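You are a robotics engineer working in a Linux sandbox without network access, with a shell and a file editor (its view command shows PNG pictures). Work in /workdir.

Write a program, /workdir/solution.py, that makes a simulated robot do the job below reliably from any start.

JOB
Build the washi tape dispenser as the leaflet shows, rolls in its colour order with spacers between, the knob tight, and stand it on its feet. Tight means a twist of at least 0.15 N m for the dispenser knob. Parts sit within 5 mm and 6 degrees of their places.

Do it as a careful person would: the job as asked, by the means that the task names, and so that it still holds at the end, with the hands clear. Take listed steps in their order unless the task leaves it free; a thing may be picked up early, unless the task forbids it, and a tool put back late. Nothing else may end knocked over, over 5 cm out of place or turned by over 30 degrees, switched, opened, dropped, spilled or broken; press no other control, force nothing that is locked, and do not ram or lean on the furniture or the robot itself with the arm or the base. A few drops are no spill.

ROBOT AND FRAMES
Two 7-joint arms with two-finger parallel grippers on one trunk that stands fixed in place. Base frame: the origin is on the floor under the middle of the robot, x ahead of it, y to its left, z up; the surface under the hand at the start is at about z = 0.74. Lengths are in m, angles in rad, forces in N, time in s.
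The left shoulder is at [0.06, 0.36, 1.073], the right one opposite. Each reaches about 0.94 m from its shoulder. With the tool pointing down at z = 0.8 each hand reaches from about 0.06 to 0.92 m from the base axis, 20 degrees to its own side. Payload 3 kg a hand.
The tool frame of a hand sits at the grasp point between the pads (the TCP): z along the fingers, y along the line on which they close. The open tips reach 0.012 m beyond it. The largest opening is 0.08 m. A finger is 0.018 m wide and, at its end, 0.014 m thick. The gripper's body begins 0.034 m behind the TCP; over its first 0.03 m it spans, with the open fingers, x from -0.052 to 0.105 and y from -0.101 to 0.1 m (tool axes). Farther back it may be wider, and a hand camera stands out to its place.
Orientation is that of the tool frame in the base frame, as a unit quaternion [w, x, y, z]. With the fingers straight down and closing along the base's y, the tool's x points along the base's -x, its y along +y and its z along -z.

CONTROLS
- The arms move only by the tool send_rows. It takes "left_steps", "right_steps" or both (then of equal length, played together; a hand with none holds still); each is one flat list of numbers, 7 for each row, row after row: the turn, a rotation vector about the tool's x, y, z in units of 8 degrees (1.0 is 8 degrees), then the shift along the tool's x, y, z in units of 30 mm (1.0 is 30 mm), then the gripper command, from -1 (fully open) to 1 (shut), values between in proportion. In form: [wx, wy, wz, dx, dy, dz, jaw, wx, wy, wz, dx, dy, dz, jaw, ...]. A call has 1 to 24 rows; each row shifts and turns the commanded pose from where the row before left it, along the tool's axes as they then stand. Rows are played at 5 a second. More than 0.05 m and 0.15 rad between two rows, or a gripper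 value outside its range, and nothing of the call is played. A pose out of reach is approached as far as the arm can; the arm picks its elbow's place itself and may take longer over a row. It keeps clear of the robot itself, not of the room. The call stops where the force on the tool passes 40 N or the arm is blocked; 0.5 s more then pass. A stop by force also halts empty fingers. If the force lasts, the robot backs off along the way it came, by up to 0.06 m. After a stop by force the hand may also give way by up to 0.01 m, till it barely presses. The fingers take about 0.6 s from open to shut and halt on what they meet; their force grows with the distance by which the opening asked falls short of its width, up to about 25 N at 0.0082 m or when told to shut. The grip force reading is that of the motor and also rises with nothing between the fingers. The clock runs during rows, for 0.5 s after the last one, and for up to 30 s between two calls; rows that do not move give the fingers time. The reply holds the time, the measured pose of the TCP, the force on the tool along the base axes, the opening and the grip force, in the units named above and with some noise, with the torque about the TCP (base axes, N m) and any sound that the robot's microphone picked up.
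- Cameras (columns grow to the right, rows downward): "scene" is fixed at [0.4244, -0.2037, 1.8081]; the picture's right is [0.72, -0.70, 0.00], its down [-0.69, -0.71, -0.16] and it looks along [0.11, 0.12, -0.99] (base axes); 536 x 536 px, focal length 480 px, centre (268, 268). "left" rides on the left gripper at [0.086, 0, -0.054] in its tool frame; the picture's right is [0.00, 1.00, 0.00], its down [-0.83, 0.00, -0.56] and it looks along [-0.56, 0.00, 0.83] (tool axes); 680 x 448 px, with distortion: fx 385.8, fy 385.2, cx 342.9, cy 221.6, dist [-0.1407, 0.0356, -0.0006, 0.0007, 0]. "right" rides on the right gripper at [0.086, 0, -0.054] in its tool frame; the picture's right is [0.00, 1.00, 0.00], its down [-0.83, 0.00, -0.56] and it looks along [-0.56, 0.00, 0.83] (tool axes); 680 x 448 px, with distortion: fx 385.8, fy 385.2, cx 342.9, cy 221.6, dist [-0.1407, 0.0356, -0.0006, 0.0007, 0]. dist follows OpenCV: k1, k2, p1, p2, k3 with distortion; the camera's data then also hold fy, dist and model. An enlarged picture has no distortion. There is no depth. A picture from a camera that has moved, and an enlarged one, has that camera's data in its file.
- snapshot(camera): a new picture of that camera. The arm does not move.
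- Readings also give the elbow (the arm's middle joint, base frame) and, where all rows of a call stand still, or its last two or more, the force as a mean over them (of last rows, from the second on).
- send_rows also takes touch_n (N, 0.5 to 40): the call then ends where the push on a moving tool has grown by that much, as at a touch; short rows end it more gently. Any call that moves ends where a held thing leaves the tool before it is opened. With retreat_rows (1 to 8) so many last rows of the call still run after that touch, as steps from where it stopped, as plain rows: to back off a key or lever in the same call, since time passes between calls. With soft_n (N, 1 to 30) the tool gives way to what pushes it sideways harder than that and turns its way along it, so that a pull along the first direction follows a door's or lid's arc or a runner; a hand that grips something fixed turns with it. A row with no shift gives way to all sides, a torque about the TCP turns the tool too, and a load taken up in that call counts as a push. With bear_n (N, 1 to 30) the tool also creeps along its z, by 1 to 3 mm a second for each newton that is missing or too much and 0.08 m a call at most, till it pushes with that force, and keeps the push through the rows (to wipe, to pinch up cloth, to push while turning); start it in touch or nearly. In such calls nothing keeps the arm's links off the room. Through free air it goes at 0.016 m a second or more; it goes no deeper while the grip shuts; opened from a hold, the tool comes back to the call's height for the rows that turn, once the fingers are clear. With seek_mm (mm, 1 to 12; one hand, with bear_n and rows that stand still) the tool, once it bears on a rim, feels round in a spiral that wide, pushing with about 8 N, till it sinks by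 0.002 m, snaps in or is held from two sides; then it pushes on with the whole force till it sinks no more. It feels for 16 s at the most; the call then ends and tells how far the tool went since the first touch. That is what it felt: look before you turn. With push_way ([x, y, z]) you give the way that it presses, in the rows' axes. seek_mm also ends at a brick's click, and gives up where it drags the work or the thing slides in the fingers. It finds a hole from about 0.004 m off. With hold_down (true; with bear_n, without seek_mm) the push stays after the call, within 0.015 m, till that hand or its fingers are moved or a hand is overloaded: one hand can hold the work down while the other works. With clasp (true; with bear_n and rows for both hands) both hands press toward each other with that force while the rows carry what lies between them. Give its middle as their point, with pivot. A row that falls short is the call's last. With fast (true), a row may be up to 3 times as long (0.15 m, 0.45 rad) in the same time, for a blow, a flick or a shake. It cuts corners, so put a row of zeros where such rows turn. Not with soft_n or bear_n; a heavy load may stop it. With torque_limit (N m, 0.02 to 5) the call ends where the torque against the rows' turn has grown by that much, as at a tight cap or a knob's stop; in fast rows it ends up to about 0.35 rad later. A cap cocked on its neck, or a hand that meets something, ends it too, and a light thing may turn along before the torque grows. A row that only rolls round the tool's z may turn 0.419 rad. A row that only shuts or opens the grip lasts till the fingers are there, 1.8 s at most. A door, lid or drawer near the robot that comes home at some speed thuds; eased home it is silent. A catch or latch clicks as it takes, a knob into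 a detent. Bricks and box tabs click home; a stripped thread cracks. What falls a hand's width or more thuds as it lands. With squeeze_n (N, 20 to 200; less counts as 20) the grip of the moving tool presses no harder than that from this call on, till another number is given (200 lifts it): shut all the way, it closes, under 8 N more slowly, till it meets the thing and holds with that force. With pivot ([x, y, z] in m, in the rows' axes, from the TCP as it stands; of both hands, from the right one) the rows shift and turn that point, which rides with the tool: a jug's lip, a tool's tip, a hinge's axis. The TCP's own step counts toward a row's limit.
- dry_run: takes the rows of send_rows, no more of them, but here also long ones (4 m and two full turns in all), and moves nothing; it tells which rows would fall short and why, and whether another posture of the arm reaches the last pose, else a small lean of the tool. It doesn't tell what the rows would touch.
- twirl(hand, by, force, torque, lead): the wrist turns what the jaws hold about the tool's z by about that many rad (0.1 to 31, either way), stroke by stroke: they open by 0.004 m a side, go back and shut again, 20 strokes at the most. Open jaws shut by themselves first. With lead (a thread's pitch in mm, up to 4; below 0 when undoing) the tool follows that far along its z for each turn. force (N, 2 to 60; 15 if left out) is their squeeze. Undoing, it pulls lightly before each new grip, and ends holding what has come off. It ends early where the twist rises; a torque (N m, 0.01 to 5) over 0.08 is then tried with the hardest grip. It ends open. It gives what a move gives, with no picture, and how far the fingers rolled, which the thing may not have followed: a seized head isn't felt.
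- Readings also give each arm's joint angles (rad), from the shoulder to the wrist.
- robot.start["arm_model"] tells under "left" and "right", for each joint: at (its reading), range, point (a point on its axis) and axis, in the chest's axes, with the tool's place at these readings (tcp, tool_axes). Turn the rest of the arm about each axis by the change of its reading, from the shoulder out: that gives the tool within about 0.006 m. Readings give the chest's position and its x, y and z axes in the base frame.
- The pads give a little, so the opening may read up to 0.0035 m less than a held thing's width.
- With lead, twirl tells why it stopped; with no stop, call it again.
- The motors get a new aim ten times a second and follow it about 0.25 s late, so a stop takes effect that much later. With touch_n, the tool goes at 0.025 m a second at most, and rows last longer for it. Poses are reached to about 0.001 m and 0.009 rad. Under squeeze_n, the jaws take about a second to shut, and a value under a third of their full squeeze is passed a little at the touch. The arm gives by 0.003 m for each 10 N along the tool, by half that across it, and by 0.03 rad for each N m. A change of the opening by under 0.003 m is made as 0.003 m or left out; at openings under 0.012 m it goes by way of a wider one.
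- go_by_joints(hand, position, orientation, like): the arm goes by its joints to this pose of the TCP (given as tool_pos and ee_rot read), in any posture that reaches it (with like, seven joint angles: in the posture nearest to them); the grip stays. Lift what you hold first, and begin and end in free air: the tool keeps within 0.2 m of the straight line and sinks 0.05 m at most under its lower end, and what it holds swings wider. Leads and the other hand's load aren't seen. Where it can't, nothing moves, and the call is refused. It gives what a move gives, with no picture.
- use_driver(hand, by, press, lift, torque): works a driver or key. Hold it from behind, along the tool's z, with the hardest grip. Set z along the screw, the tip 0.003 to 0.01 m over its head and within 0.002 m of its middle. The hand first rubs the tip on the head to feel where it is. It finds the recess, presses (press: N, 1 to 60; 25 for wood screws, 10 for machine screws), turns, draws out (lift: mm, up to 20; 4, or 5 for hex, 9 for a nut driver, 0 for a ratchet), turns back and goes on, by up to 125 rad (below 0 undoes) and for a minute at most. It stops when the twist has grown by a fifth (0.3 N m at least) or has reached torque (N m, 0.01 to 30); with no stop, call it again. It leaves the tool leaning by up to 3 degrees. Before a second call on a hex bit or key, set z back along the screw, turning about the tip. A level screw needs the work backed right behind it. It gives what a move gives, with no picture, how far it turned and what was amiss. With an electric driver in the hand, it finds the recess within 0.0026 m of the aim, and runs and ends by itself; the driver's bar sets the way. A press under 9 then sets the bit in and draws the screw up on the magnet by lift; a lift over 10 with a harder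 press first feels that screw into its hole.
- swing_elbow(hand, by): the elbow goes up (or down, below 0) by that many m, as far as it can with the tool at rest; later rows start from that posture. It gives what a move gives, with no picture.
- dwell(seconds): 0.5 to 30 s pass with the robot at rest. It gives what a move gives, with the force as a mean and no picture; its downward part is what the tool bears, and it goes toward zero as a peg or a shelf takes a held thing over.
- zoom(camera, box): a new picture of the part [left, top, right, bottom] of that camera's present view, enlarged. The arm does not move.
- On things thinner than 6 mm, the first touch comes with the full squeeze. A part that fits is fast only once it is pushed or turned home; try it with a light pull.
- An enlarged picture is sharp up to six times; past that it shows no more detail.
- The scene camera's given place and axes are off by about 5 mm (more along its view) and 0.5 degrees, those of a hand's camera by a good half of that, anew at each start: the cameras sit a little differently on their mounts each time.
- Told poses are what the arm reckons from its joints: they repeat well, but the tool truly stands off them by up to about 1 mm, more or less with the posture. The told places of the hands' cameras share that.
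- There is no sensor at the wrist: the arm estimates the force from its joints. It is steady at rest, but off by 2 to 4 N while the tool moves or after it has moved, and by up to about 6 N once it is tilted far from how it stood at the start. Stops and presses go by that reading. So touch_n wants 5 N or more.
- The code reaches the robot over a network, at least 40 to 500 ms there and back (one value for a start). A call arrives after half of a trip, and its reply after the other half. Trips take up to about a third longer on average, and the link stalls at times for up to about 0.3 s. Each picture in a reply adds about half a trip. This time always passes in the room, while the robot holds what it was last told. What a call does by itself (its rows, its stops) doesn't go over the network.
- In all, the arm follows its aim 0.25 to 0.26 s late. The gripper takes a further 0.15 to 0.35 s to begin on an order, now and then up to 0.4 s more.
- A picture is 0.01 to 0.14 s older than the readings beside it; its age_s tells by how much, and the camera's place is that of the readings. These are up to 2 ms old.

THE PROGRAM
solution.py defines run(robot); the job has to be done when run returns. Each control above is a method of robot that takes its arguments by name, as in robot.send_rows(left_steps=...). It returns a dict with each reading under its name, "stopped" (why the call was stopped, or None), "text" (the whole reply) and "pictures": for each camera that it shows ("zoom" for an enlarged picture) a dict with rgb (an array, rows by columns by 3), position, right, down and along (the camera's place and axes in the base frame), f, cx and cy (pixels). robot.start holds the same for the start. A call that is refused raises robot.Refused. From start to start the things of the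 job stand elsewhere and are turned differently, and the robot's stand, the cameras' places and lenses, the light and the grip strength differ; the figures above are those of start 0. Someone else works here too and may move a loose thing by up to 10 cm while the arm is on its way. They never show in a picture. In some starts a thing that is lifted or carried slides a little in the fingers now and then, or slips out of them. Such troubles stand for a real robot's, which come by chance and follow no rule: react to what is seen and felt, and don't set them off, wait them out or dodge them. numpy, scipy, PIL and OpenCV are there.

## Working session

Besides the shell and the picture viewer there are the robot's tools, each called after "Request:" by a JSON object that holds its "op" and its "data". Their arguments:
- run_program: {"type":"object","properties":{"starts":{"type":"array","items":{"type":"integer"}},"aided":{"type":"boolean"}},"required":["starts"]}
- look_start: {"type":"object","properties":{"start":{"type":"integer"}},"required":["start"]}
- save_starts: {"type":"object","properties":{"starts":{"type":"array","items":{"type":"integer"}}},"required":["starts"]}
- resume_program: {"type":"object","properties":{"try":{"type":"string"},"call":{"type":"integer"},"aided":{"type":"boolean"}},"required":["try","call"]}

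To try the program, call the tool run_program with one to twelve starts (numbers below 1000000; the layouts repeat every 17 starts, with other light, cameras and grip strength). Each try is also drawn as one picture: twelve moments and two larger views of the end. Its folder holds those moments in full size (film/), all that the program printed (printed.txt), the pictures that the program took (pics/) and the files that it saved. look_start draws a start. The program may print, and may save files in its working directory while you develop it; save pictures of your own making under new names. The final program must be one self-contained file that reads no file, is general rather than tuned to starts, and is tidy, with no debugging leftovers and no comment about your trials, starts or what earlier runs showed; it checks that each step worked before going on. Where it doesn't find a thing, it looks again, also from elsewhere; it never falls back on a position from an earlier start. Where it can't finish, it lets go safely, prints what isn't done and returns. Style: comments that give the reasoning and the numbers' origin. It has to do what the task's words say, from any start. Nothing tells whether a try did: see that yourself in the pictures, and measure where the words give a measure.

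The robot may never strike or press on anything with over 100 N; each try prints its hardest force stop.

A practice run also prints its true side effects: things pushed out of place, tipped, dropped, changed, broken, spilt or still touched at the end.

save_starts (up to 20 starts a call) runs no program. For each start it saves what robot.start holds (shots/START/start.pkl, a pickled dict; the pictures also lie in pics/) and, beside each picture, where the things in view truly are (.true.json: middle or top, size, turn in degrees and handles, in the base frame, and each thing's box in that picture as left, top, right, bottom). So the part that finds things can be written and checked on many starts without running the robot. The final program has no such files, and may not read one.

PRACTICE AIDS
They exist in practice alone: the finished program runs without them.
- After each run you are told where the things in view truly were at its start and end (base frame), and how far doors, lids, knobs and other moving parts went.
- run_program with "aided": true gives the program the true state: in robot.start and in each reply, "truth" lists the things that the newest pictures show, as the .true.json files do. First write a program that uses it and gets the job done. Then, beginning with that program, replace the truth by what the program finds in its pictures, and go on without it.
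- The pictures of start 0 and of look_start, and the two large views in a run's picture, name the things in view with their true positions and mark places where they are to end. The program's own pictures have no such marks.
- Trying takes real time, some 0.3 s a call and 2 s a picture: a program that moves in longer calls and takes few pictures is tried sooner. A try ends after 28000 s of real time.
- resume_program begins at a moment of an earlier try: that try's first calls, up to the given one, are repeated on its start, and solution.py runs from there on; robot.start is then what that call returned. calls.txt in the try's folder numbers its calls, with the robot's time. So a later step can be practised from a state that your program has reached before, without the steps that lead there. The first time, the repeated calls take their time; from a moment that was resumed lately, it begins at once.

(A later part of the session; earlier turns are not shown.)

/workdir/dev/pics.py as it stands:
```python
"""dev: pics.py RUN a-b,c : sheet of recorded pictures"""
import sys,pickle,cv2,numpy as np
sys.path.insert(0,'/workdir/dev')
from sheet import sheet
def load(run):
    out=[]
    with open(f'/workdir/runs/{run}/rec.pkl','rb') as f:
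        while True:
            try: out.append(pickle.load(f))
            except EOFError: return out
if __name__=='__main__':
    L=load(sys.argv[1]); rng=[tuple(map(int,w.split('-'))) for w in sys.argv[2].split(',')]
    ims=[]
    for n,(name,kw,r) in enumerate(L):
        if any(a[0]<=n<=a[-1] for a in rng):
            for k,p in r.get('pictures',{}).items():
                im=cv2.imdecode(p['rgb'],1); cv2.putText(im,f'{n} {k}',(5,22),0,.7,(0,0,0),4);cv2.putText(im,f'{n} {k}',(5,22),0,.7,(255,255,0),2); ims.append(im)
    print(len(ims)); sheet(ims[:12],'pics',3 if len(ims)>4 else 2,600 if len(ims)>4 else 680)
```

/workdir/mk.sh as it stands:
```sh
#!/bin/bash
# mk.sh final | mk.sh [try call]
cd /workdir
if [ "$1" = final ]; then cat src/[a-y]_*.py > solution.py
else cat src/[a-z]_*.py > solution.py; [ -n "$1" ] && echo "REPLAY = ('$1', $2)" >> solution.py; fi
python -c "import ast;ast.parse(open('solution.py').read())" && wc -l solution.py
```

```bash
cd /workdir && cat src/d_arm.py src/z_dev.py
```

```text
# -------------------------------------------------------------------------------------- arms

ROW_TURN, ROW_SHIFT, FULL_OPENING = 8 * DEG, 0.03, 0.08  # units of send_rows
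FINGERTIP = 12 * MM  # beyond the grasp point
CLEAR = TABLE + 0.19  # grasp point in transit: a held roll passes 40 mm over the axle's stud
STRIDE, PAUSE = 0.035, np.zeros(6)  # the longest row, and one that stands still
TOUCH = 10.0  # N; the force estimate is off by up to 6 N


def picture_axes(picture):
    """The camera's axes, made exactly square again after their rounding."""
    axes = np.array([picture["right"], picture["down"], picture["along"]]).T
    return Rotation.from_matrix(axes).as_matrix()


class Arm:
    """One arm with its gripper and camera. tool is the measured pose, aim the commanded one."""

    def __init__(self, robot, side):
        self.robot, self.side = robot, side
        self.outward = 1 if side == "left" else -1
        model = robot.start["arm_model"][side]
        self.shoulder = np.add(robot.start["chest position"], model["point"][0])
        self.note(robot.start)
        self.aim, self.gap = self.tool.copy(), FULL_OPENING
        self.lens = robot.start["pictures"][side]
        self.told_mount = inverse(self.tool) @ frame(self.lens["position"], picture_axes(self.lens))
        self.mount = self.told_mount
        # The near-white tablecloth fills the brighter part of the picture above the fingers.
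        pixels = self.lens["rgb"][:300].reshape(-1, 3).astype(float)
        brightness = pixels.sum(1)
        self.gains = 200 / np.median(pixels[brightness >= np.percentile(brightness, 70)], axis=0)
        self.first_view = self.view(self.lens)
        self.part, self.held = None, None  # what the fingers hold, and its pose in the tool frame

    def note(self, reply):
        w, x, y, z = reply[self.side + "_ee_rot"]
        axes = Rotation.from_quat([x, y, z, w]).as_matrix()
        self.tool = frame(reply[self.side + "_tool_pos"], axes)
        self.opening = reply[self.side + "_opening"]
        self.push = reply[self.side + "_ft_force"][2]
        self.wrist = reply[self.side + "_joint angles"][6]

    # Reach

    def azimuth(self, point):
        return bearing(point - self.shoulder)

    def spare_reach(self, tool):
        """By how much the wrist stays within the stretched arm (lengths from arm_model)."""
        flange = tool[:3, 3] - 0.207 * tool[:3, 2] - self.shoulder
        along = flange @ tool[:3, 2]
        return 0.719 - np.hypot(along, np.linalg.norm(flange - along * tool[:3, 2]) - 0.088)

    def twist(self, tool):
        """The heading against the line from the shoulder. It is about the angle of the last
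        joint, whose range is -209 to 119 deg."""
        twist = wrap(heading_of(tool) - self.azimuth(tool[:3, 3])) * self.outward
        return wrap(twist + 45 * DEG) - 45 * DEG

    def spin_to(self, goal):
        """The turn about the vertical on the way to a goal; the short way round might lead
        through the wrist's stop."""
        twist = self.wrist + wrap(self.twist(self.aim) - self.wrist)
        swing = wrap(self.azimuth(goal[:3, 3]) - self.azimuth(self.aim[:3, 3]))
        return swing + (self.twist(goal) - twist) * self.outward

    def can_take(self, tool):
        return self.spare_reach(tool) > 4 * MM and -195 * DEG < self.twist(tool) < 116 * DEG

    def leaning(self, point, heading):
        """The tool pointing down at a point, leaning outward no more than the reach demands."""
        outward = level(self.azimuth(point))
        for lean in np.arange(0, 26) * DEG:
            tool = frame(point, rotation_by(np.cross(outward, UP) * lean) @ pointing_down(heading))
            if self.spare_reach(tool) > 14 * MM:
                break
        return tool

    def looking_at(self, point, distance, heading, roll=0.0):
        """The tool pose that puts a point in the middle of the picture."""
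        axes = pointing_down(heading, roll=roll)
        return frame(point - axes @ apply(self.mount, [0, 0, distance]), axes)

    # Motion

    @staticmethod
    def rows(start, goal, step, spin=0.0):
        """Rows along a straight line, of which spin is a turn about the vertical."""
        shift = goal[:3, 3] - start[:3, 3]
        tilt = rotation_vector(start[:3, :3].T @ rotation_by(-UP * spin) @ goal[:3, :3])
        count = max(np.linalg.norm(shift) / step, (abs(spin) + np.linalg.norm(tilt)) / 0.14, 1)
        poses = [frame(start[:3, 3] + shift * share,
                       rotation_by(UP * spin * share) @ start[:3, :3] @ rotation_by(tilt * share))
                 for share in np.linspace(0, 1, int(np.ceil(count)) + 1)]
        return [offset(a, b) for a, b in zip(poses, poses[1:])]

    def play(self, rows, **options):
        """Plays rows of shifts (m) and turns (rad). Returns whether nothing stopped them."""
        jaw = 1 - 2 * self.gap / FULL_OPENING
        for first in range(0, len(rows), 24):
            batch = rows[first:first + 24]
            steps = [float(value) for row in batch
                     for value in (*row[3:] / ROW_TURN, *row[:3] / ROW_SHIFT, jaw)]
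            reply = self.robot.send_rows(**{self.side + "_steps": steps}, **options)
            self.note(reply)
            if reply["stopped"] or "out of reach" in reply["text"]:
                on_line = "row's line" in reply["text"]
                self.aim = self.as_far_as_got(batch) if on_line else self.tool.copy()
                return False
            for row in batch:
                self.aim = self.aim @ nudge(row)
        return True

    def as_far_as_got(self, rows):
        """The pose on the rows' way that is nearest to the tool; a touch leaves the aim there."""
        start, way = self.aim, []
        for row in rows:
            way += [start @ nudge(row * share) for share in np.linspace(0, 1, 20)]
            start = way[-1]
        return min(way, key=lambda pose: discrepancy(pose, self.tool))

    def move(self, *poses, step=STRIDE, **options):
        """Goes through the poses in straight lines. Returns whether nothing stopped it."""
        rows = []
        for start, goal in zip((self.aim, *poses), poses):
            # The arm lags by a row, so it would cut a corner without a pause.
            rows += [PAUSE] * bool(rows) + self.rows(start, goal, step)
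        return self.play(rows, **options)

    def travel(self, goal):
        """Up to a clear height, across and down to the goal."""
        start, end = (raised(pose, max(0, self.clear_height() - pose[2, 3]))
                      for pose in (self.aim, goal))
        rows = self.rows(start, end, STRIDE, self.spin_to(goal))
        if start[2, 3] > self.aim[2, 3]:
            rows = self.rows(self.aim, start, STRIDE) + [PAUSE] + rows
        if end[2, 3] > goal[2, 3]:
            rows += [PAUSE] + self.rows(end, goal, STRIDE)
        if not self.play(rows):
            raise Retry("the arm was stopped on its way")
        # Rows are relative, so errors in the aim would add up. What the tool is off by in free
        # air is such an error, plus about 0.5 mm of friction in the joints.
        if discrepancy(self.tool, goal) > 4 * MM:
            self.aim = self.tool.copy()
            self.move(goal)
        else:
            self.aim = self.aim @ nudge(offset(self.aim, self.tool) / 2)

    def clear_height(self):
        """The height at which the hand and what it holds pass 20 mm over the axle's stud."""
        overhang = apply(self.held, self.part.shape.cloud)[:, 2].max() if self.part else 0
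        return max(CLEAR, TABLE + AXLE_HEIGHT + 0.02 + overhang)

    def rise(self):
        if self.aim[2, 3] < self.clear_height():
            self.move(raised(self.aim, self.clear_height() - self.aim[2, 3]), step=0.02)

    def feel(self, goal, step=4 * MM):
        """Moves slowly and stops at a touch. Returns whether the goal was reached."""
        return self.move(goal, step=step, touch_n=TOUCH)

    def correct(self, goal, point, tolerance):
        """Takes out the arm's lag of up to 1 mm at a point that rides with the tool. Small steps
        overshoot as the joints break loose, so each one takes out only a share."""
        for share in (0.7, 0.5, 0.5, 0.3, 0.3, 0.3):
            error = point - apply(self.tool @ inverse(goal), point)
            if np.hypot(*error[:2]) < tolerance:
                break
            self.move(frame(error * share) @ self.aim)

    def open(self, gap):
        self.gap, self.part = min(gap, FULL_OPENING), None
        self.play([PAUSE])

    def close(self, width, force=20):
        """Shuts the fingers. Returns whether they met something of about this width."""
        self.gap = 0.0
        self.play([PAUSE], squeeze_n=force)
        return self.grips(width)

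    def grips(self, width):
        return -4 * MM < self.opening - width < 2.5 * MM  # the pads give by up to 3.5 mm

    # Camera

    def fingers(self):
        """Both fingers with their poses in the tool frame: blocks that widen toward the hand."""
        half = self.opening / 2 / MM
        finger = Solid([(half, -34), (half + 60, -34), (half + 15, 12), (half, 12)], -12, 12)
        return [([finger], frame(rotation=np.array([[0, 0, side], [side, 0, 0], [0, 1, 0]])))
                for side in (1, -1)]

    def view(self, picture):
        # The camera's told axes have more digits than the tool's quaternion.
        tool = frame(self.tool[:3, 3], picture_axes(picture) @ self.told_mount[:3, :3].T)
        blockers = [(solids, tool @ pose) for solids, pose in self.fingers()]
        return View(picture, tool, self.mount, self.gains, blockers)

    def look(self, points=None, margin=15 * MM):
        """A picture, enlarged on the given points if that gains detail."""
        if points is not None:
            camera = self.tool @ self.mount
            pixels = project(self.lens, camera, points)
            extent = np.array(self.lens["rgb"].shape[1::-1])
            border = margin * self.lens["f"] / np.linalg.norm(points.mean(0) - camera[:3, 3])
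            low, high = np.clip([pixels.min(0) - border, pixels.max(0) + border], 0, extent)
            size = max(*(high - low) / extent, 0.25) * extent
            if size[0] < 0.9 * extent[0]:
                corner = np.clip((low + high - size) / 2, 0, extent - size)
                box = [int(value) for value in (*corner, *corner + size)]
                return self.view(self.robot.zoom(camera=self.side, box=box)["pictures"]["zoom"])
        return self.view(self.robot.snapshot(camera=self.side)["pictures"][self.side])

    def calibrate(self, sightings, middles):
        """Finds the camera's true mount from rings seen from several sides, and returns the
        error that is left. Each sighting holds a ring's index, the tool's pose and the ring's
        middle in the camera's frame. middles are the rings' rough places, at their known heights.
        """
        def residuals(values):
            mount = self.told_mount @ nudge(values[:6] * MM)
            places = middles + values[6:].reshape(-1, 2) @ np.eye(2, 3) * MM
            errors = []
            for index, tool, seen in sightings:
                expected = apply(inverse(tool @ mount), places[index])
                # Only the direction of a sighting is exact, to about 0.2 mm.
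                errors += list((expected - seen * expected[2] / seen[2])[:2] / (0.2 * MM))
            return np.r_[errors, values[:6] / [3, 3, 3, 5, 5, 5]]  # off by 3 mm and 5 mrad

        values = np.zeros(6 + 2 * len(middles))
        for loss in ("soft_l1", "cauchy"):
            values = least_squares(residuals, values, loss=loss, f_scale=2.0).x
        self.mount = self.told_mount @ nudge(values[:6] * MM)
        return np.median(abs(residuals(values)[:-6])) * 0.2 * MM




# ======== development hooks (not part of the final program)
import pickle as _pickle, sys as _sys, time as _time
np.set_printoptions(precision=4, suppress=True, linewidth=200)
class _Recorder:
    """Logs every call; the first calls may come from an earlier log."""
    def __init__(self, robot, replay=None, upto=0):
        self._robot, self._old, self._upto, self.n = robot, replay, upto, 0
        self._file = open("rec.pkl", "wb") if robot is not None else None
        self.Refused = robot.Refused if robot is not None else KeyError
        self.start = self._unpack(replay[0][2]) if replay else robot.start
        self._save("start", {}, self.start); self.truth = {}; self._note(self.start); self.clock = 0
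    def _unpack(self, r):
        r = dict(r); r["pictures"] = {k: dict(p, rgb=cv2.imdecode(p["rgb"], 1)) for k, p in r.get("pictures", {}).items()}; return r
    def _save(self, name, kw, r):
        if self._file:
            r = dict(r); r["pictures"] = {k: dict(p, rgb=cv2.imencode(".png", p["rgb"])[1]) for k, p in (r.get("pictures") or {}).items()}
            _pickle.dump((name, kw, r), self._file); self._file.flush()
    def _note(self, r):
        if r.get("truth"): self.truth = r["truth"]
        self.clock = r.get("clock", getattr(self, "clock", 0))
    def __getattr__(self, name):
        def call(**kw):
            self.n += 1
            if self._old and self.n <= self._upto:
                if self.n >= len(self._old) or self._old[self.n][0] != name and {name, self._old[self.n][0]} != {"zoom", "snapshot"}:
                    raise SystemExit(f"replay ends or diverges at {self.n}: {name}")
                r = self._unpack(self._old[self.n][2])
                if r["pictures"]:
                    p = list(r["pictures"].values())[0]; r["pictures"] = {"zoom" if name == "zoom" else kw["camera"]: p}
            else:
                r = getattr(self._robot, name)(**kw)
            self._save(name, kw, r); self._note(r)
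            extra = [l for l in r["text"].split("\n") if not l.startswith(("left_", "right_", "chest", "clock", "stops so far")) and "joints allow" not in l]
            if name == "send_rows" and extra: print("   !", self.n, extra)
            return r
        return call
def _load(path):
    out = []
    with open(path, "rb") as f:
        while True:
            try: out.append(_pickle.load(f))
            except EOFError: return out
_R = [None]; _FITS = []; _T0 = _time.time()
def _true(point):
    t = min(_R[0].truth, key=lambda t: np.linalg.norm(np.array(t["centre"]) - point), default=None)
    return "" if t is None else f"true {t['name']} d={((point - t['centre']) * 1e3).round(1)} yaw {t['yaw']} tilt {t['tilt']}"
def _wrap(cls, name, after):
    f = getattr(cls, name)
    def g(self, *a, **k):
        r = f(self, *a, **k); print(f"[{_R[0].n} t={_R[0].clock:.0f} w={_time.time()-_T0:.0f}] {name}", after(self, r, *a)); return r
    setattr(cls, name, g)
def _pp(T): return f"{(T[:3, 3] * 1e3).round(1)} yaw {np.degrees(bearing(T[:3, 0])):.1f} tilt {np.degrees(tilt_of(T)):.1f}"
_wrap(Arm, "calibrate", lambda s, r, a, b: f"{s.side} n={len(a)} res {r*1e3:.3f} mount {(s.mount[:3,3]*1e3).round(2)} {(rotation_vector(s.told_mount[:3,:3].T@s.mount[:3,:3])*1e3).round(1)}")
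_wrap(Arm, "close", lambda s, r, *a: f"{s.side} {r} {s.opening} F {s.push}")
_wrap(Arm, "correct", lambda s, r, g, p, t: f"err {((apply(s.tool @ inverse(g), p) - p) * 1e3).round(2)}")
_wrap(Job, "survey", lambda s, r: f"site {s.site} front {s.front:.3f} trays {[_pp(t) for t in s.trays.values()]} missing {[p.name for p in s.parts if p.pose is None]}")
_wrap(Job, "plan_grasp", lambda s, r, a, p: f"{p.name} {_pp(p.pose)} heading {np.degrees(r[0]):.0f} {r[1:]}")
_wrap(Job, "see_axle", lambda s, r, *a: f"{r} {_pp(s.axle)} {_true(apply(s.axle, [-.0125, -.002, .068]))}")
_wrap(Job, "measure_held", lambda s, r, a, *v: f"{(apply(a.held, a.part.grip) * 1e3).round(1)} axis {np.degrees(a.held[:2, 2]).round(1)} {_true(apply(r.tool @ a.held, a.part.shape.middle))}")
_wrap(Job, "close_up", lambda s, r, *a: _pp(r))
_wrap(Job, "lower", lambda s, r, a, *x: f"left {r*1e3:.1f} F {a.push}")
_wrap(Job, "is_seated", lambda s, r, a, p: f"{p.name} {r} ======")
_wrap(Job, "stroke", lambda s, r, a, *x: f"{x} {r} q7 {a.wrist} {_pp(s.axle)} {_true(apply(s.axle, [0, 0, .137]))}")
_wrap(Job, "is_standing", lambda s, r, *x: f"{r}")
_locate = locate
def locate(view, shape, pose, *a, **k):
    fit, q = _locate(view, shape, pose, *a, **k)
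    caller = _sys._getframe(1); caller = caller.f_back if caller.f_code.co_name == "locate_resting" else caller
    if _R[0]._robot is None: _FITS.append((_R[0].n, caller.f_code.co_name, view, shape, fit, list(view.blockers)))
    if caller.f_code.co_name not in ("find", "calibrate"):
        print(f"      fit {caller.f_code.co_name} q={q:.2f} c={view.colour_share(shape, fit)[0]:.2f} moved {((apply(fit, shape.middle) - apply(pose, shape.middle)) * 1e3).round(1)}")
    return fit, q
_fit = Job.fit
SKIP_RINGS = False; ATTEMPTS = 4
Job.fit = lambda s, p: None if SKIP_RINGS and p.is_ring else _fit(s, p)
_run = run
REPLAY = None
def run(robot):
    _R[0] = _Recorder(robot, *((_load(f"/workdir/runs/{REPLAY[0]}/rec.pkl"), REPLAY[1]) if REPLAY else ()))
    import builtins
    log = open("log.txt", "w"); _print = builtins.print
    def p(*a, **k):
        _print(*a, **k, file=log); log.flush()
        if not str(a[0]).startswith(("[", " ")): _print(f"[{_R[0].n} t={_R[0].clock:.0f}]", *a)
    globals()["print"] = p
    print("wall", _time.strftime("%H:%M:%S"))
    _run(_R[0])
    print("end wall", _time.strftime("%H:%M:%S"))
```

```bash
cd /workdir && ./mk.sh && echo "SKIP_RINGS = True" >> solution.py
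```

```text
1712 solution.py
```

Request:
{"op": "run_program", "data": {"starts": [5,9], "aided": true}}

```text
start 5: the program ran to its end; ended at 168 s after 100 calls; force stops 0; side effects: none; picture: runs/015_start5/film.png
truly, at the start (base frame, m): dispenser axle middle [0.863, -0.094, 0.808], turned 25.0 degrees; pink washi roll middle [0.766, 0.222, 0.751], turned -95.0 degrees; spacer disc middle [0.707, -0.24, 0.753], turned -90.0 degrees; orange washi roll middle [0.692, 0.308, 0.751], turned -95.0 degrees; spacer disc middle [0.707, -0.32, 0.753], turned -90.0 degrees; yellow washi roll middle [0.76, 0.143, 0.751], turned -95.0 degrees; spacer disc middle [0.708, -0.4, 0.753], turned -90.0 degrees; green washi roll middle [0.68, 0.149, 0.751], turned -95.0 degrees; spacer disc middle [0.787, -0.24, 0.753], turned -90.0 degrees; blue washi roll middle [0.772, 0.302, 0.751], turned -95.0 degrees; spacer disc middle [0.787, -0.32, 0.753], turned -90.0 degrees; purple washi roll middle [0.686, 0.229, 0.751], turned -95.0 degrees; tape rail middle [0.852, 0.266, 0.809], turned -95.0 degrees; dispenser side middle [0.869, -0.314, 0.756], turned -180.0 degrees; dispenser knob middle [0.844, 0.171, 0.753], turned -95.0 degrees; green spacer tray middle [0.789, -0.32, 0.746], turned -90.0 degrees
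truly, at the end (base frame, m): dispenser axle middle [0.7, 0.001, 0.808], turned -93.0 degrees; pink washi roll middle [0.766, 0.222, 0.751], turned -95.0 degrees; spacer disc middle [0.707, -0.24, 0.753], turned -90.0 degrees; orange washi roll middle [0.692, 0.308, 0.751], turned -95.0 degrees; spacer disc middle [0.707, -0.32, 0.753], turned -90.0 degrees; yellow washi roll middle [0.76, 0.143, 0.751], turned -95.0 degrees; spacer disc middle [0.708, -0.4, 0.753], turned -90.0 degrees; green washi roll middle [0.68, 0.149, 0.751], turned -95.0 degrees; spacer disc middle [0.787, -0.24, 0.753], turned -90.0 degrees; blue washi roll middle [0.772, 0.302, 0.751], turned -95.0 degrees; spacer disc middle [0.787, -0.32, 0.753], turned -90.0 degrees; purple washi roll middle [0.686, 0.229, 0.751], turned -95.0 degrees; tape rail middle [0.667, -0.004, 0.802], turned -81.0 degrees; dispenser side middle [0.869, -0.314, 0.756], turned -180.0 degrees; dispenser knob middle [0.844, 0.171, 0.753], turned -95.0 degrees; green spacer tray middle [0.789, -0.32, 0.746], turned -90.0 degrees
[0 t=0] wall 14:00:51
[48 t=84] Trying again to set the axle between the trays: the axle is not yet in its place.
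[82 t=137] Trying again to fit the side: the fingers missed the tray's pedestal.
[87 t=146] Trying again to fit the side: the fingers missed the tray's pedestal.
[92 t=154] Trying again to fit the side: the fingers missed the tray's pedestal.
[97 t=163] Stopped: the fingers missed the tray's pedestal. Not done: fit the side; fit the knob; tighten the knob; stand the dispenser on its feet.
[100 t=168] end wall 14:05:12

start 9: the program ran to its end; ended at 168 s after 110 calls; force stops 0; side effects: none; picture: runs/015_start9/film.png
truly, at the start (base frame, m): dispenser axle middle [0.703, -0.059, 0.808], turned 26.0 degrees; pink washi roll middle [0.717, 0.283, 0.751], turned -96.0 degrees; spacer disc middle [0.612, -0.198, 0.753], turned -91.0 degrees; orange washi roll middle [0.645, 0.371, 0.751], turned -96.0 degrees; spacer disc middle [0.61, -0.278, 0.753], turned -91.0 degrees; yellow washi roll middle [0.709, 0.204, 0.751], turned -96.0 degrees; spacer disc middle [0.608, -0.358, 0.753], turned -91.0 degrees; green washi roll middle [0.629, 0.212, 0.751], turned -96.0 degrees; spacer disc middle [0.692, -0.199, 0.753], turned -91.0 degrees; blue washi roll middle [0.725, 0.363, 0.751], turned -96.0 degrees; spacer disc middle [0.69, -0.279, 0.753], turned -91.0 degrees; purple washi roll middle [0.637, 0.291, 0.751], turned -96.0 degrees; tape rail middle [0.804, 0.325, 0.809], turned -96.0 degrees; dispenser side middle [0.772, -0.276, 0.756], turned 179.0 degrees; dispenser knob middle [0.794, 0.23, 0.753], turned -96.0 degrees; grey tape tray middle [0.719, 0.283, 0.757], turned -96.0 degrees
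truly, at the end (base frame, m): dispenser axle middle [0.666, 0.003, 0.808], turned -95.0 degrees; pink washi roll middle [0.717, 0.283, 0.751], turned -96.0 degrees; spacer disc middle [0.612, -0.198, 0.753], turned -91.0 degrees; orange washi roll middle [0.645, 0.371, 0.751], turned -96.0 degrees; spacer disc middle [0.61, -0.278, 0.753], turned -91.0 degrees; yellow washi roll middle [0.709, 0.204, 0.751], turned -96.0 degrees; spacer disc middle [0.608, -0.358, 0.753], turned -91.0 degrees; green washi roll middle [0.629, 0.212, 0.751], turned -96.0 degrees; spacer disc middle [0.692, -0.199, 0.753], turned -91.0 degrees; blue washi roll middle [0.725, 0.363, 0.751], turned -96.0 degrees; spacer disc middle [0.69, -0.279, 0.753], turned -91.0 degrees; purple washi roll middle [0.637, 0.291, 0.751], turned -96.0 degrees; tape rail middle [0.637, 0.075, 0.747], turned -51.0 degrees; dispenser side middle [0.772, -0.276, 0.756], turned 179.0 degrees; dispenser knob middle [0.794, 0.23, 0.753], turned -96.0 degrees; grey tape tray middle [0.719, 0.283, 0.757], turned -96.0 degrees
[0 t=0] wall 14:00:51
[53 t=92] Trying again to fit the rail: the rail met something on the way down.
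[54 t=93] Trying again to fit the rail: the part has slipped out of the fingers.
[110 t=168] Stopped: the rail was not found. Not done: fit the rail; fit the side; fit the knob; tighten the knob; stand the dispenser on its feet.
[110 t=168] end wall 14:05:19
```

```bash
cd /workdir && cat dev/log.sh; echo; cut -c1-220 runs/015_start5/log.txt | sed -n 1,200p
```

```text
#!/bin/bash
# log.sh RUN from to : dev log between two call numbers
awk -v a=$2 -v b=$3 '/^\[/{split(substr($1,2),x," ");n=x[1]+0} n>=a && n<=b' /workdir/runs/$1/log.txt | sed 's/ w=[0-9]*//; s/dispenser //' | cut -c1-${4:-170}

wall 14:00:51
[13 t=21 w=34] calibrate left n=34 res 0.076 mount [ 85.65   1.92 -49.61] [-0.6 -1.9 -1.9]
[28 t=44 w=71] calibrate right n=29 res 0.121 mount [ 82.92   3.15 -52.62] [-1.7  2.7 -0.1]
[30 t=47 w=76] survey site [0.7124 0.0015 0.74  ] front 0.638 trays ['[765.9 221.9 740. ] yaw -4.3 tilt 0.0', '[ 788.9 -319.   740. ] yaw 0.0 tilt 0.0'] missing []
      fit see_axle q=0.92 c=0.95 moved [ 1.6 -0.6 -0.1]
[40 t=67 w=109] see_axle True [854.9 -83.5 740. ] yaw 115.1 tilt 0.0 true dispenser axle d=[-1.  0.  0.] yaw 25.0 tilt 0
[43 t=74 w=116] close right True 0.0307 F 3.4
      fit see_axle q=0.95 c=1.00 moved [-18.  -17.9  -0.4]
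[48 t=84 w=135] see_axle True [694.5 -15.5 740. ] yaw -3.2 tilt 0.0 true dispenser axle d=[-0.1  0.1 -0. ] yaw -93.0 tilt 0
Trying again to set the axle between the trays: the axle is not yet in its place.
      fit see_axle q=0.93 c=0.98 moved [ 0.  -0.  -0.2]
[50 t=85 w=138] see_axle True [694.6 -15.6 740. ] yaw -3.3 tilt 0.0 true dispenser axle d=[-0.   0.1 -0. ] yaw -93.0 tilt 0
[53 t=92 w=145] close right True 0.0281 F 0.8
      fit see_axle q=0.93 c=0.98 moved [-1.1  0.1 -0.3]
[58 t=97 w=155] see_axle True [712.    2.4 740. ] yaw -3.7 tilt 0.0 true dispenser axle d=[-0.6  0.2 -0. ] yaw -93.0 tilt 0
[59 t=101 w=159] plan_grasp rail [848.6 265.4 748. ] yaw 0.0 tilt 0.0 heading -7 (0, 0.029)
      fit fetch q=0.94 c=0.98 moved [ 2.5  0.2 -0.9]
[64 t=108 w=169] close left True 0.0125 F -3.2
      fit measure_held q=0.97 c=0.97 moved [ 0.2  0.2 -0.2]
[66 t=112 w=179] measure_held [-0.2  0.1 -0.1] axis [-2.4  0. ] true tape rail d=[-0.8  0.5 -0.6] yaw -81.0 tilt 0
      fit see_axle q=0.94 c=1.00 moved [-0.7 -0.3 -0.4]
[66 t=112 w=179] see_axle True [711.3   2.1 740. ] yaw -3.9 tilt 0.0 true dispenser axle d=[-1.3 -0.1  0. ] yaw -93.0 tilt 0
      fit measure_held q=0.96 c=0.97 moved [-0.4  0.   0.3]
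[69 t=119 w=193] measure_held [ 0.3  0.2 -0.4] axis [-2.2  0. ] true tape rail d=[-1.5  0.3 -0.8] yaw -81.0 tilt 1
      fit close_up q=0.99 c=1.00 moved [ 0.   0.4 -1. ]
[70 t=119 w=195] close_up [711.3   2.5 739. ] yaw -3.5 tilt 0.0
      fit measure_held q=0.93 c=0.97 moved [-0.   0.   0.1]
[72 t=121 w=198] measure_held [ 0.3  0.2 -0.4] axis [-2.2 -0. ] true tape rail d=[-1.2  0.6 -0.5] yaw -81.0 tilt 1
[74 t=122 w=201] correct err [ 0.16 -0.17  0.07]
[75 t=124 w=204] lower left 0.6 F 0.1
      fit is_seated q=0.98 c=0.83 moved [-1.1 -0.4  0.1]
[78 t=127 w=210] is_seated rail True ======
[82 t=137 w=221] close right False 0.0491 F 0.1
Trying again to fit the side: the fingers missed the tray's pedestal.
[87 t=146 w=232] close right False 0.0491 F -0.1
Trying again to fit the side: the fingers missed the tray's pedestal.
[92 t=154 w=242] close right False 0.0491 F 1.0
Trying again to fit the side: the fingers missed the tray's pedestal.
[97 t=163 w=254] close right False 0.0491 F 0.0
Stopped: the fingers missed the tray's pedestal. Not done: fit the side; fit the knob; tighten the knob; stand the dispenser on its feet.
end wall 14:05:12
```

```bash
cd /workdir && cut -c1-220 runs/015_start9/log.txt | sed -n 1,70p
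```

```text
wall 14:00:51
[13 t=21 w=36] calibrate left n=34 res 0.112 mount [ 85.83   0.96 -52.95] [0.1 1.6 5.1]
[28 t=44 w=73] calibrate right n=29 res 0.097 mount [ 87.36   2.58 -55.3 ] [-4.5  1.3 -5.5]
[30 t=47 w=78] survey site [0.6793 0.0032 0.74  ] front 0.561 trays ['[716.4 285.  740. ] yaw -6.3 tilt 0.0', '[ 692.2 -278.5  740. ] yaw -1.0 tilt 0.0'] missing []
      fit see_axle q=0.98 c=1.00 moved [ 0.1 -0.1 -0.4]
[36 t=61 w=99] see_axle True [695.3 -48.1 740. ] yaw 115.5 tilt 0.0 true dispenser axle d=[-0.5  0.5  0. ] yaw 26.0 tilt 0
[39 t=66 w=106] close right True 0.0283 F 0.4
      fit see_axle q=0.97 c=0.99 moved [-0.3  0.7 -0.7]
[44 t=76 w=123] see_axle True [679.5   4.5 740. ] yaw -4.8 tilt 0.0 true dispenser axle d=[0.9 0.5 0. ] yaw -95.0 tilt 0
[45 t=80 w=126] plan_grasp rail [800.8 323.8 748. ] yaw 0.0 tilt 0.0 heading -3 (0, 0.029)
      fit fetch q=0.93 c=1.00 moved [ 3.9  1.8 -1.8]
[50 t=86 w=136] close left True 0.0124 F 0.5
      fit measure_held q=0.92 c=1.00 moved [ 1.3  0.3 -1. ]
[52 t=90 w=145] measure_held [-1.8  0.5 -0. ] axis [-0.6  0.2] true tape rail d=[ 2.1  1.2 -2.5] yaw -88.0 tilt 1
      fit see_axle q=0.95 c=1.00 moved [-0.1 -0.5 -0.7]
[52 t=90 w=146] see_axle True [679.4   4.  740. ] yaw -4.8 tilt 0.0 true dispenser axle d=[0.8 0.  0. ] yaw -95.0 tilt 0
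   ! 53 ['heard: thud', 'stopped in row 9 (left hand): the held thing left the tool; the commanded pose is now the measured one']
Trying again to fit the rail: the rail met something on the way down.
Trying again to fit the rail: the part has slipped out of the fingers.
      fit is_seated q=0.00 c=0.00 moved [ 3.2 -2.9 -4.5]
      fit see_axle q=0.54 c=0.77 moved [ 1.  -0.3 -1.4]
[59 t=98 w=160] see_axle False [679.4   4.  740. ] yaw -4.8 tilt 0.0 true dispenser axle d=[0.8 0.  0. ] yaw -95.0 tilt 0
      fit is_seated q=0.00 c=0.00 moved [ 2.9  7.  -5.1]
      fit see_axle q=0.57 c=0.74 moved [ 0.1  1.1 -1. ]
[61 t=102 w=166] see_axle False [679.4   4.  740. ] yaw -4.8 tilt 0.0 true dispenser axle d=[0.8 0.  0. ] yaw -95.0 tilt 0
      fit is_seated q=0.00 c=0.00 moved [-1.9 -0.3 -1.5]
[61 t=102 w=166] is_seated rail False ======
Stopped: the rail was not found. Not done: fit the rail; fit the side; fit the knob; tighten the knob; stand the dispenser on its feet.
end wall 14:05:19
```

View /workdir/runs/015_start9/film.png

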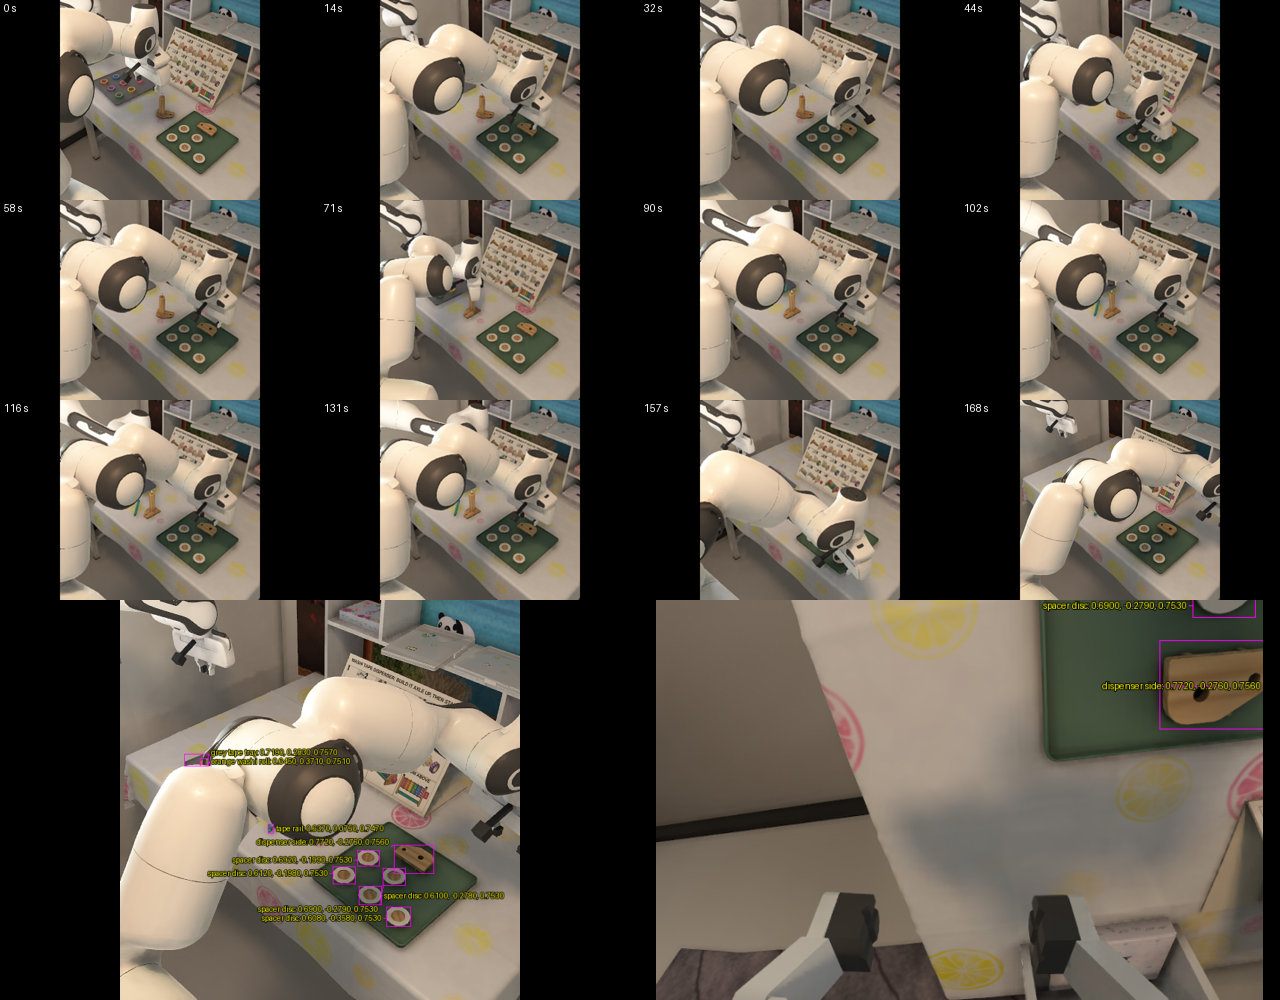

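```bash
cd /workdir && cat src/b_shapes.py; cat dev/trace.py; python dev/trace.py 015_start9 50-54 left rail
```

```text
# ------------------------------------------------------------------------------------ shapes

def circle(radius, centre=(0, 0)):
    """Points (m) and outward normals of a circle given in mm."""
    angles = np.linspace(0, 2 * np.pi, int(np.clip(3 * radius, 14, 56)), endpoint=False)
    normals = np.column_stack([np.cos(angles), np.sin(angles), 0 * angles])
    return (radius * normals + [*centre, 0]) * MM, normals


def polygon(corners):
    """Points (m) and outward normals along an outline given anticlockwise in mm."""
    corners = np.column_stack([corners, np.zeros(len(corners))])
    points, normals = [], []
    for a, b in zip(corners, np.roll(corners, -1, axis=0)):
        length = np.linalg.norm(b - a)
        clear = min(0.3, 4 / length)  # the real corners are rounded
        for share in np.linspace(clear, 1 - clear, int(np.clip(length / 3, 2, 40))):
            points.append((a + share * (b - a)) * MM)
            normals.append(np.cross(b - a, UP) / length)
    return np.array(points), np.array(normals)


class Solid:
    """A convex prism along z, in mm: round for a radius, else with the given corners.

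    A chamfer is a prism of its smaller radius; only the rim at its free end is a real edge.
    Faint holes have the same colour on both sides of their rim.
    """

    def __init__(self, outline, low, high, colour=None, holes=(), faint=(), chamfer=None):
        self.radius = outline * MM if np.isscalar(outline) else None
        self.centre = np.zeros(3)
        self.rim, self.normals = circle(outline) if self.radius else polygon(outline)
        self.low, self.high, self.colour, self.chamfer = low * MM, high * MM, colour, chamfer
        self.holes, self.sure_holes = [circle(*hole) for hole in (*holes, *faint)], len(holes)
        sides = np.unique(self.normals.round(6), axis=0, return_index=True)[1]
        self.planes = np.vstack([self.normals[sides], UP, -UP])
        self.limits = np.r_[(self.rim * self.normals).sum(1)[sides], self.high, -self.low]

    def shifted(self, shift):
        other, flat = copy.copy(self), shift * [1, 1, 0]
        other.centre, other.rim = self.centre + flat, self.rim + flat
        other.low, other.high = self.low + shift[2], self.high + shift[2]
        other.holes = [(points + flat, normals) for points, normals in self.holes]
        other.limits = self.limits + self.planes @ shift
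        return other

    def hides(self, points, eye, margin):
        """Which points' lines of sight pass through this solid, grown by the margin."""
        rate = (eye - points) @ self.planes.T + 1e-12
        crossing = (self.limits + margin - points @ self.planes.T) / rate
        return np.where(rate < 0, crossing, 0).max(1) < np.where(rate > 0, crossing, 1).min(1)

    def caps(self, eye):
        """The height of each end and whether its face is turned to the eye."""
        caps = {"low": (self.low, eye[2] < self.low), "high": (self.high, eye[2] > self.high)}
        return [caps[self.chamfer]] if self.chamfer else caps.values()

    def edges(self, eye, creases):
        """Yields the edges that the eye sees: points, directions and the way out of the solid.
        A crease, between an end and a wall that are both in sight, shows only in some light."""
        across = ((eye - self.rim) * self.normals).sum(1)
        # The wall has to look 8 mrad (3 pixels) high, or its two edges run together.
        distinct = (self.high - self.low) * across > 0.008 * np.sum((eye - UP * self.high) ** 2)
        for height, open_to_view in self.caps(eye):
            keep = ((across > 0) != open_to_view) | ((across > 0) & bool(self.chamfer))
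            keep |= distinct & open_to_view & creases
            yield self.rim[keep] + UP * height, np.cross(UP, self.normals[keep]), self.normals[keep]
            if open_to_view:
                for points, normals in self.holes[:None if creases else self.sure_holes]:
                    yield points + UP * height, np.cross(UP, normals), -normals
        if self.radius and not self.chamfer:
            count = int(np.clip((self.high - self.low) / (2 * MM), 1, 40))
            axis = self.centre + UP * np.linspace(self.low, self.high, count + 2)[1:-1, None]
            opening = np.arccos(self.radius / max(span(eye, self.centre), self.radius))
            for side in (-opening, opening):
                outward = np.tile(level(bearing(eye - self.centre) + side), (count, 1))
                yield axis + self.radius * outward, np.tile(UP, (count, 1)), outward

    def paint(self, eye):
        """Points that show the colour: near the rim of an open end and on the facing wall."""
        wall = self.rim[self.normals @ level(bearing(eye - self.centre)) > 0.7][::2]
        face = 0.88 * self.rim[::2] + 0.12 * self.centre
        count = int(np.clip((self.high - self.low) / (7 * MM), 0, 8))
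        points = [wall + UP * z for z in np.linspace(self.low, self.high, count + 2)[1:-1]]
        points += [face + UP * z for z, open_to_view in self.caps(eye) if open_to_view]
        return np.vstack(points + [wall[:0]])


class Shape:
    """A rigid thing. Its solids are fitted to pictures; its covers only hide them.

    middle is the point (mm) about which searches turn it. core holds points round that middle
    which show its colour whichever way the thing is turned on the table.
    """

    def __init__(self, solids, covers=(), middle=(0, 0, 0), core=None):
        self.solids, self.covers = list(solids), list(covers)
        self.middle, self.core = np.array(middle) * MM, core
        colours = {solid.colour for solid in self.solids} - {None}
        self.colour = colours.pop() if len(colours) == 1 else None
        self.coaxial = [solid for solid in self.solids if solid.radius and not solid.centre.any()]
        self.round = self.coaxial == self.solids
        self.cloud = np.vstack([solid.rim + UP * height for solid in self.solids
                                for height in np.linspace(solid.low, solid.high, 4)])

    def unhidden(self, points, eye):
        return ~(hidden(points, eye, self.solids, -0.4 * MM) | hidden(points, eye, self.covers, MM))

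    def edges(self, pose, eye, sure):
        """The edges in sight; if sure, only those that part one colour from another."""
        eye, pieces = apply(inverse(pose), eye), []
        for solid in self.solids:
            alike = [other for other in self.solids
                     if sure and other is not solid and other.colour == solid.colour]
            for piece in solid.edges(eye, creases=not sure):
                backed = hidden(piece[0], 2 * piece[0] - eye, alike, -0.4 * MM)
                pieces.append([part[~backed] for part in piece])
        points, *vectors = (np.vstack(part) for part in zip(*pieces))
        keep = self.unhidden(points, eye)
        return apply(pose, points[keep]), *(vector[keep] @ pose[:3, :3].T for vector in vectors)

    def paint(self, pose, eye):
        """The colours in sight, each with the points that should show it."""
        eye = apply(inverse(pose), eye)
        for colour in {solid.colour for solid in self.solids} - {None}:
            points = np.vstack([s.paint(eye) for s in self.solids if s.colour == colour])
            yield colour, apply(pose, points[self.unhidden(points, eye)])

    def behind(self, covers):
        return Shape(self.solids, self.covers + covers, self.middle / MM, self.core)


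def shifted(solids, shift):
    return [solid.shifted(shift) for solid in solids]


def hidden(points, eye, solids, margin):
    """Which points lie behind any of the solids."""
    result = np.zeros(len(points), bool)
    for solid in solids:
        result |= solid.hides(points, eye, margin)
    return result


def ring_core(radius, height):
    return circle(radius)[0][::4] + UP * height * MM


def rod_core(low, high):
    return np.linspace(low, high, 8)[:, None] * UP * MM


# All sizes are in mm and were measured on the parts in calibrated pictures. A part's frame has
# its origin under its own axis. On both plates x points away from the rail, y away from the foot.
PLATE = [(-57, -30), (32, -30), (28, 6.2), (26.5, 12.2), (23.2, 17.9), (18.2, 22.4),
         (12.2, 25.1), (6.1, 26), (-20, 26), (-57, 2)]
FOOT = 30 * MM  # from the axle to the plates' flat edge
RAIL_HOLE = (-44, -8)
BASE = Solid(PLATE, 0.4, 8.6, "wood", holes=[(5, RAIL_HOLE)])  # 9 thick, with eased edges
COLUMN = Solid(14.45, 9, 114, "wood")
AXLE_TOP = [Solid(12.45, 114, 116, "wood", chamfer="high"),
            Solid(6, 116, 123.4, "wood"), Solid(4.85, 123.4, 124.9, "wood", chamfer="high"),
            Solid(3, 124.9, 134.6), Solid(2, 134.6, 135.8, chamfer="high")]
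AXLE_HEIGHT = 136 * MM
AXLE = Shape([COLUMN, BASE, *AXLE_TOP], core=rod_core(25, 105))
# The leaflet's order, from the base plate up.
COLOUR_ORDER = ("pink", "orange", "yellow", "green", "blue", "purple")
# The two circles on a roll's face are the edges of its white core.
ROLLS = {colour: Shape([Solid(22.05, 0, 15, colour, holes=[(16.65,)], faint=[(15.2,)])],
                       middle=(0, 0, 7.5), core=ring_core(19, 15)) for colour in COLOUR_ORDER}
SPACER = Shape([Solid(25, 0, 3, "white", holes=[(15.15,)])],
               middle=(0, 0, 1.5), core=ring_core(20, 3))
RAIL = Shape([Solid(6.5, 8, 115, "teal"),
              Solid(4.2, 1.2, 8, "teal"), Solid(3, 0, 1.2, "teal", chamfer="low"),
              Solid(4.2, 115, 121.8, "teal"), Solid(3, 121.8, 123, "teal", chamfer="high")],
             middle=(0, 0, 61.5), core=rod_core(50, 105))
SIDE = Shape([Solid(PLATE, 0.3, 8.8, "wood", holes=[(6.75,), (5, RAIL_HOLE)])],
             middle=(-10, -2, 4.5), core=ring_core(21, 9) + [-10 * MM, -2 * MM, 0])
KNOB = Shape([Solid(14.55, 1.7, 15.5, "pink"), Solid(12.2, 15.5, 18.3, "pink", chamfer="high")],
             middle=(0, 0, 9), core=np.vstack([ring_core(5, 18), ring_core(11, 18)]))
TRAY_HALF, TRAY_FLOOR, PEDESTAL = 135 * MM, 4 * MM, 12 * MM
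TRAY = Shape([Solid([(-135, -135), (135, -135), (135, 135), (-135, 135)], 0, 12)])
TRAY_RIM = Shape([Solid([(-h, -h), (h, -h), (h, h), (-h, h)], 0, 12) for h in (124, 129, 134)])
# The rail's block and the spacers' pedestals, with heights from the table.
STANDS = {RAIL: Shape([Solid(19, 0, 35)]), SPACER: Shape([Solid(20, 0, 12)])}
RAIL_IN_BLOCK = RAIL.behind(shifted(STANDS[RAIL].solids, -8 * MM * UP))

# Hue and its half width in degrees, then the least and greatest saturation, after white balance.
COLOURS = {"pink": (333, 25, 0.25, 1), "orange": (24, 11, 0.5, 1), "yellow": (48, 11, 0.42, 1),
           "green": (135, 27, 0.27, 1), "blue": (213, 17, 0.3, 1), "purple": (272, 24, 0.2, 1),
           "teal": (179, 17, 0.3, 1), "wood": (31, 14, 0.22, 0.72), "white": (0, 180, 0, 0.2)}


"""dev: trace.py RUN a-b side : per call summary"""
import sys,numpy as np
sys.path.insert(0,'/workdir/dev')
from pics import load
np.set_printoptions(precision=3,suppress=True,linewidth=200)
L=load(sys.argv[1]);a,b=map(int,sys.argv[2].split('-'));s=sys.argv[3] if len(sys.argv)>3 else 'left'
want=sys.argv[4].split(',') if len(sys.argv)>4 else ['axle','knob']
for n,(name,kw,r) in enumerate(L):
    if a<=n<=b:
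        st=np.array(kw.get(s+'_steps',[])).reshape(-1,7)
        d=f"{len(st)}r sh{(st[:,3:6].sum(0)*30).round(1)} t{(st[:,:3].sum(0)*8).round(0)} j{st[-1,6]:.2f}" if len(st) else ''
        o={k:v for k,v in kw.items() if 'steps' not in k and k!='box'}
        tr=' '.join(f"{t['name'].split()[-1]}{(np.array(t['centre'])*1e3).round(1)}y{t['yaw']}t{t['tilt']}" for t in r.get('truth') or [] if any(w in t['name'] for w in want)) if name!='send_rows' else ''
        if s+'_tool_pos' not in r: print(n,name,tr); continue
        print(n,f"{r.get('clock',0):.0f}",name[:4],d,o or '','p',(np.array(r[s+'_tool_pos'])*1e3).round(1),'F',r[s+'_ft_force'],'M',r[s+'_moment'],'op',r[s+'_opening'],r[s+'_finger_force'],'STOP' if r.get('stopped') else '',tr)
50 86 send 1r sh[0. 0. 0.] t[0. 0. 0.] j1.00 {'squeeze_n': 20} p [804.8 326.3 853.2] F [-0.7, 2.0, 0.5] M [-0.27, 0.07, 0.16] op 0.0124 21.8  
51 90 send 17r sh[ 174.8 -322.2 -149. ] t[ 0.  0. -8.] j1.00  p [ 635.7    1.2 1004. ] F [0.2, 1.2, 1.2] M [-0.06, 0.11, -0.13] op 0.0124 22.7  
52 snapshot rail[635.   0. 960.]y-88.0t1
53 92 send 24r sh[  2.8  -1.3 115.4] t[-0. -1. -0.] j1.00 {'touch_n': 10.0} p [635.2   0.5 964.5] F [-1.3, 1.5, 1.5] M [-0.38, -0.06, 0.07] op 0.0 17.6 STOP 
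54 93 send 2r sh[  0.2  -0.2 -39.5] t[0. 0. 0.] j1.00  p [ 635.4    1.  1003.8] F [-1.9, 2.7, -1.6] M [-0.26, -0.34, -0.11] op 0.0 17.3  
```

```bash
cd /workdir && ./mk.sh
```

```text
1712 solution.py
```

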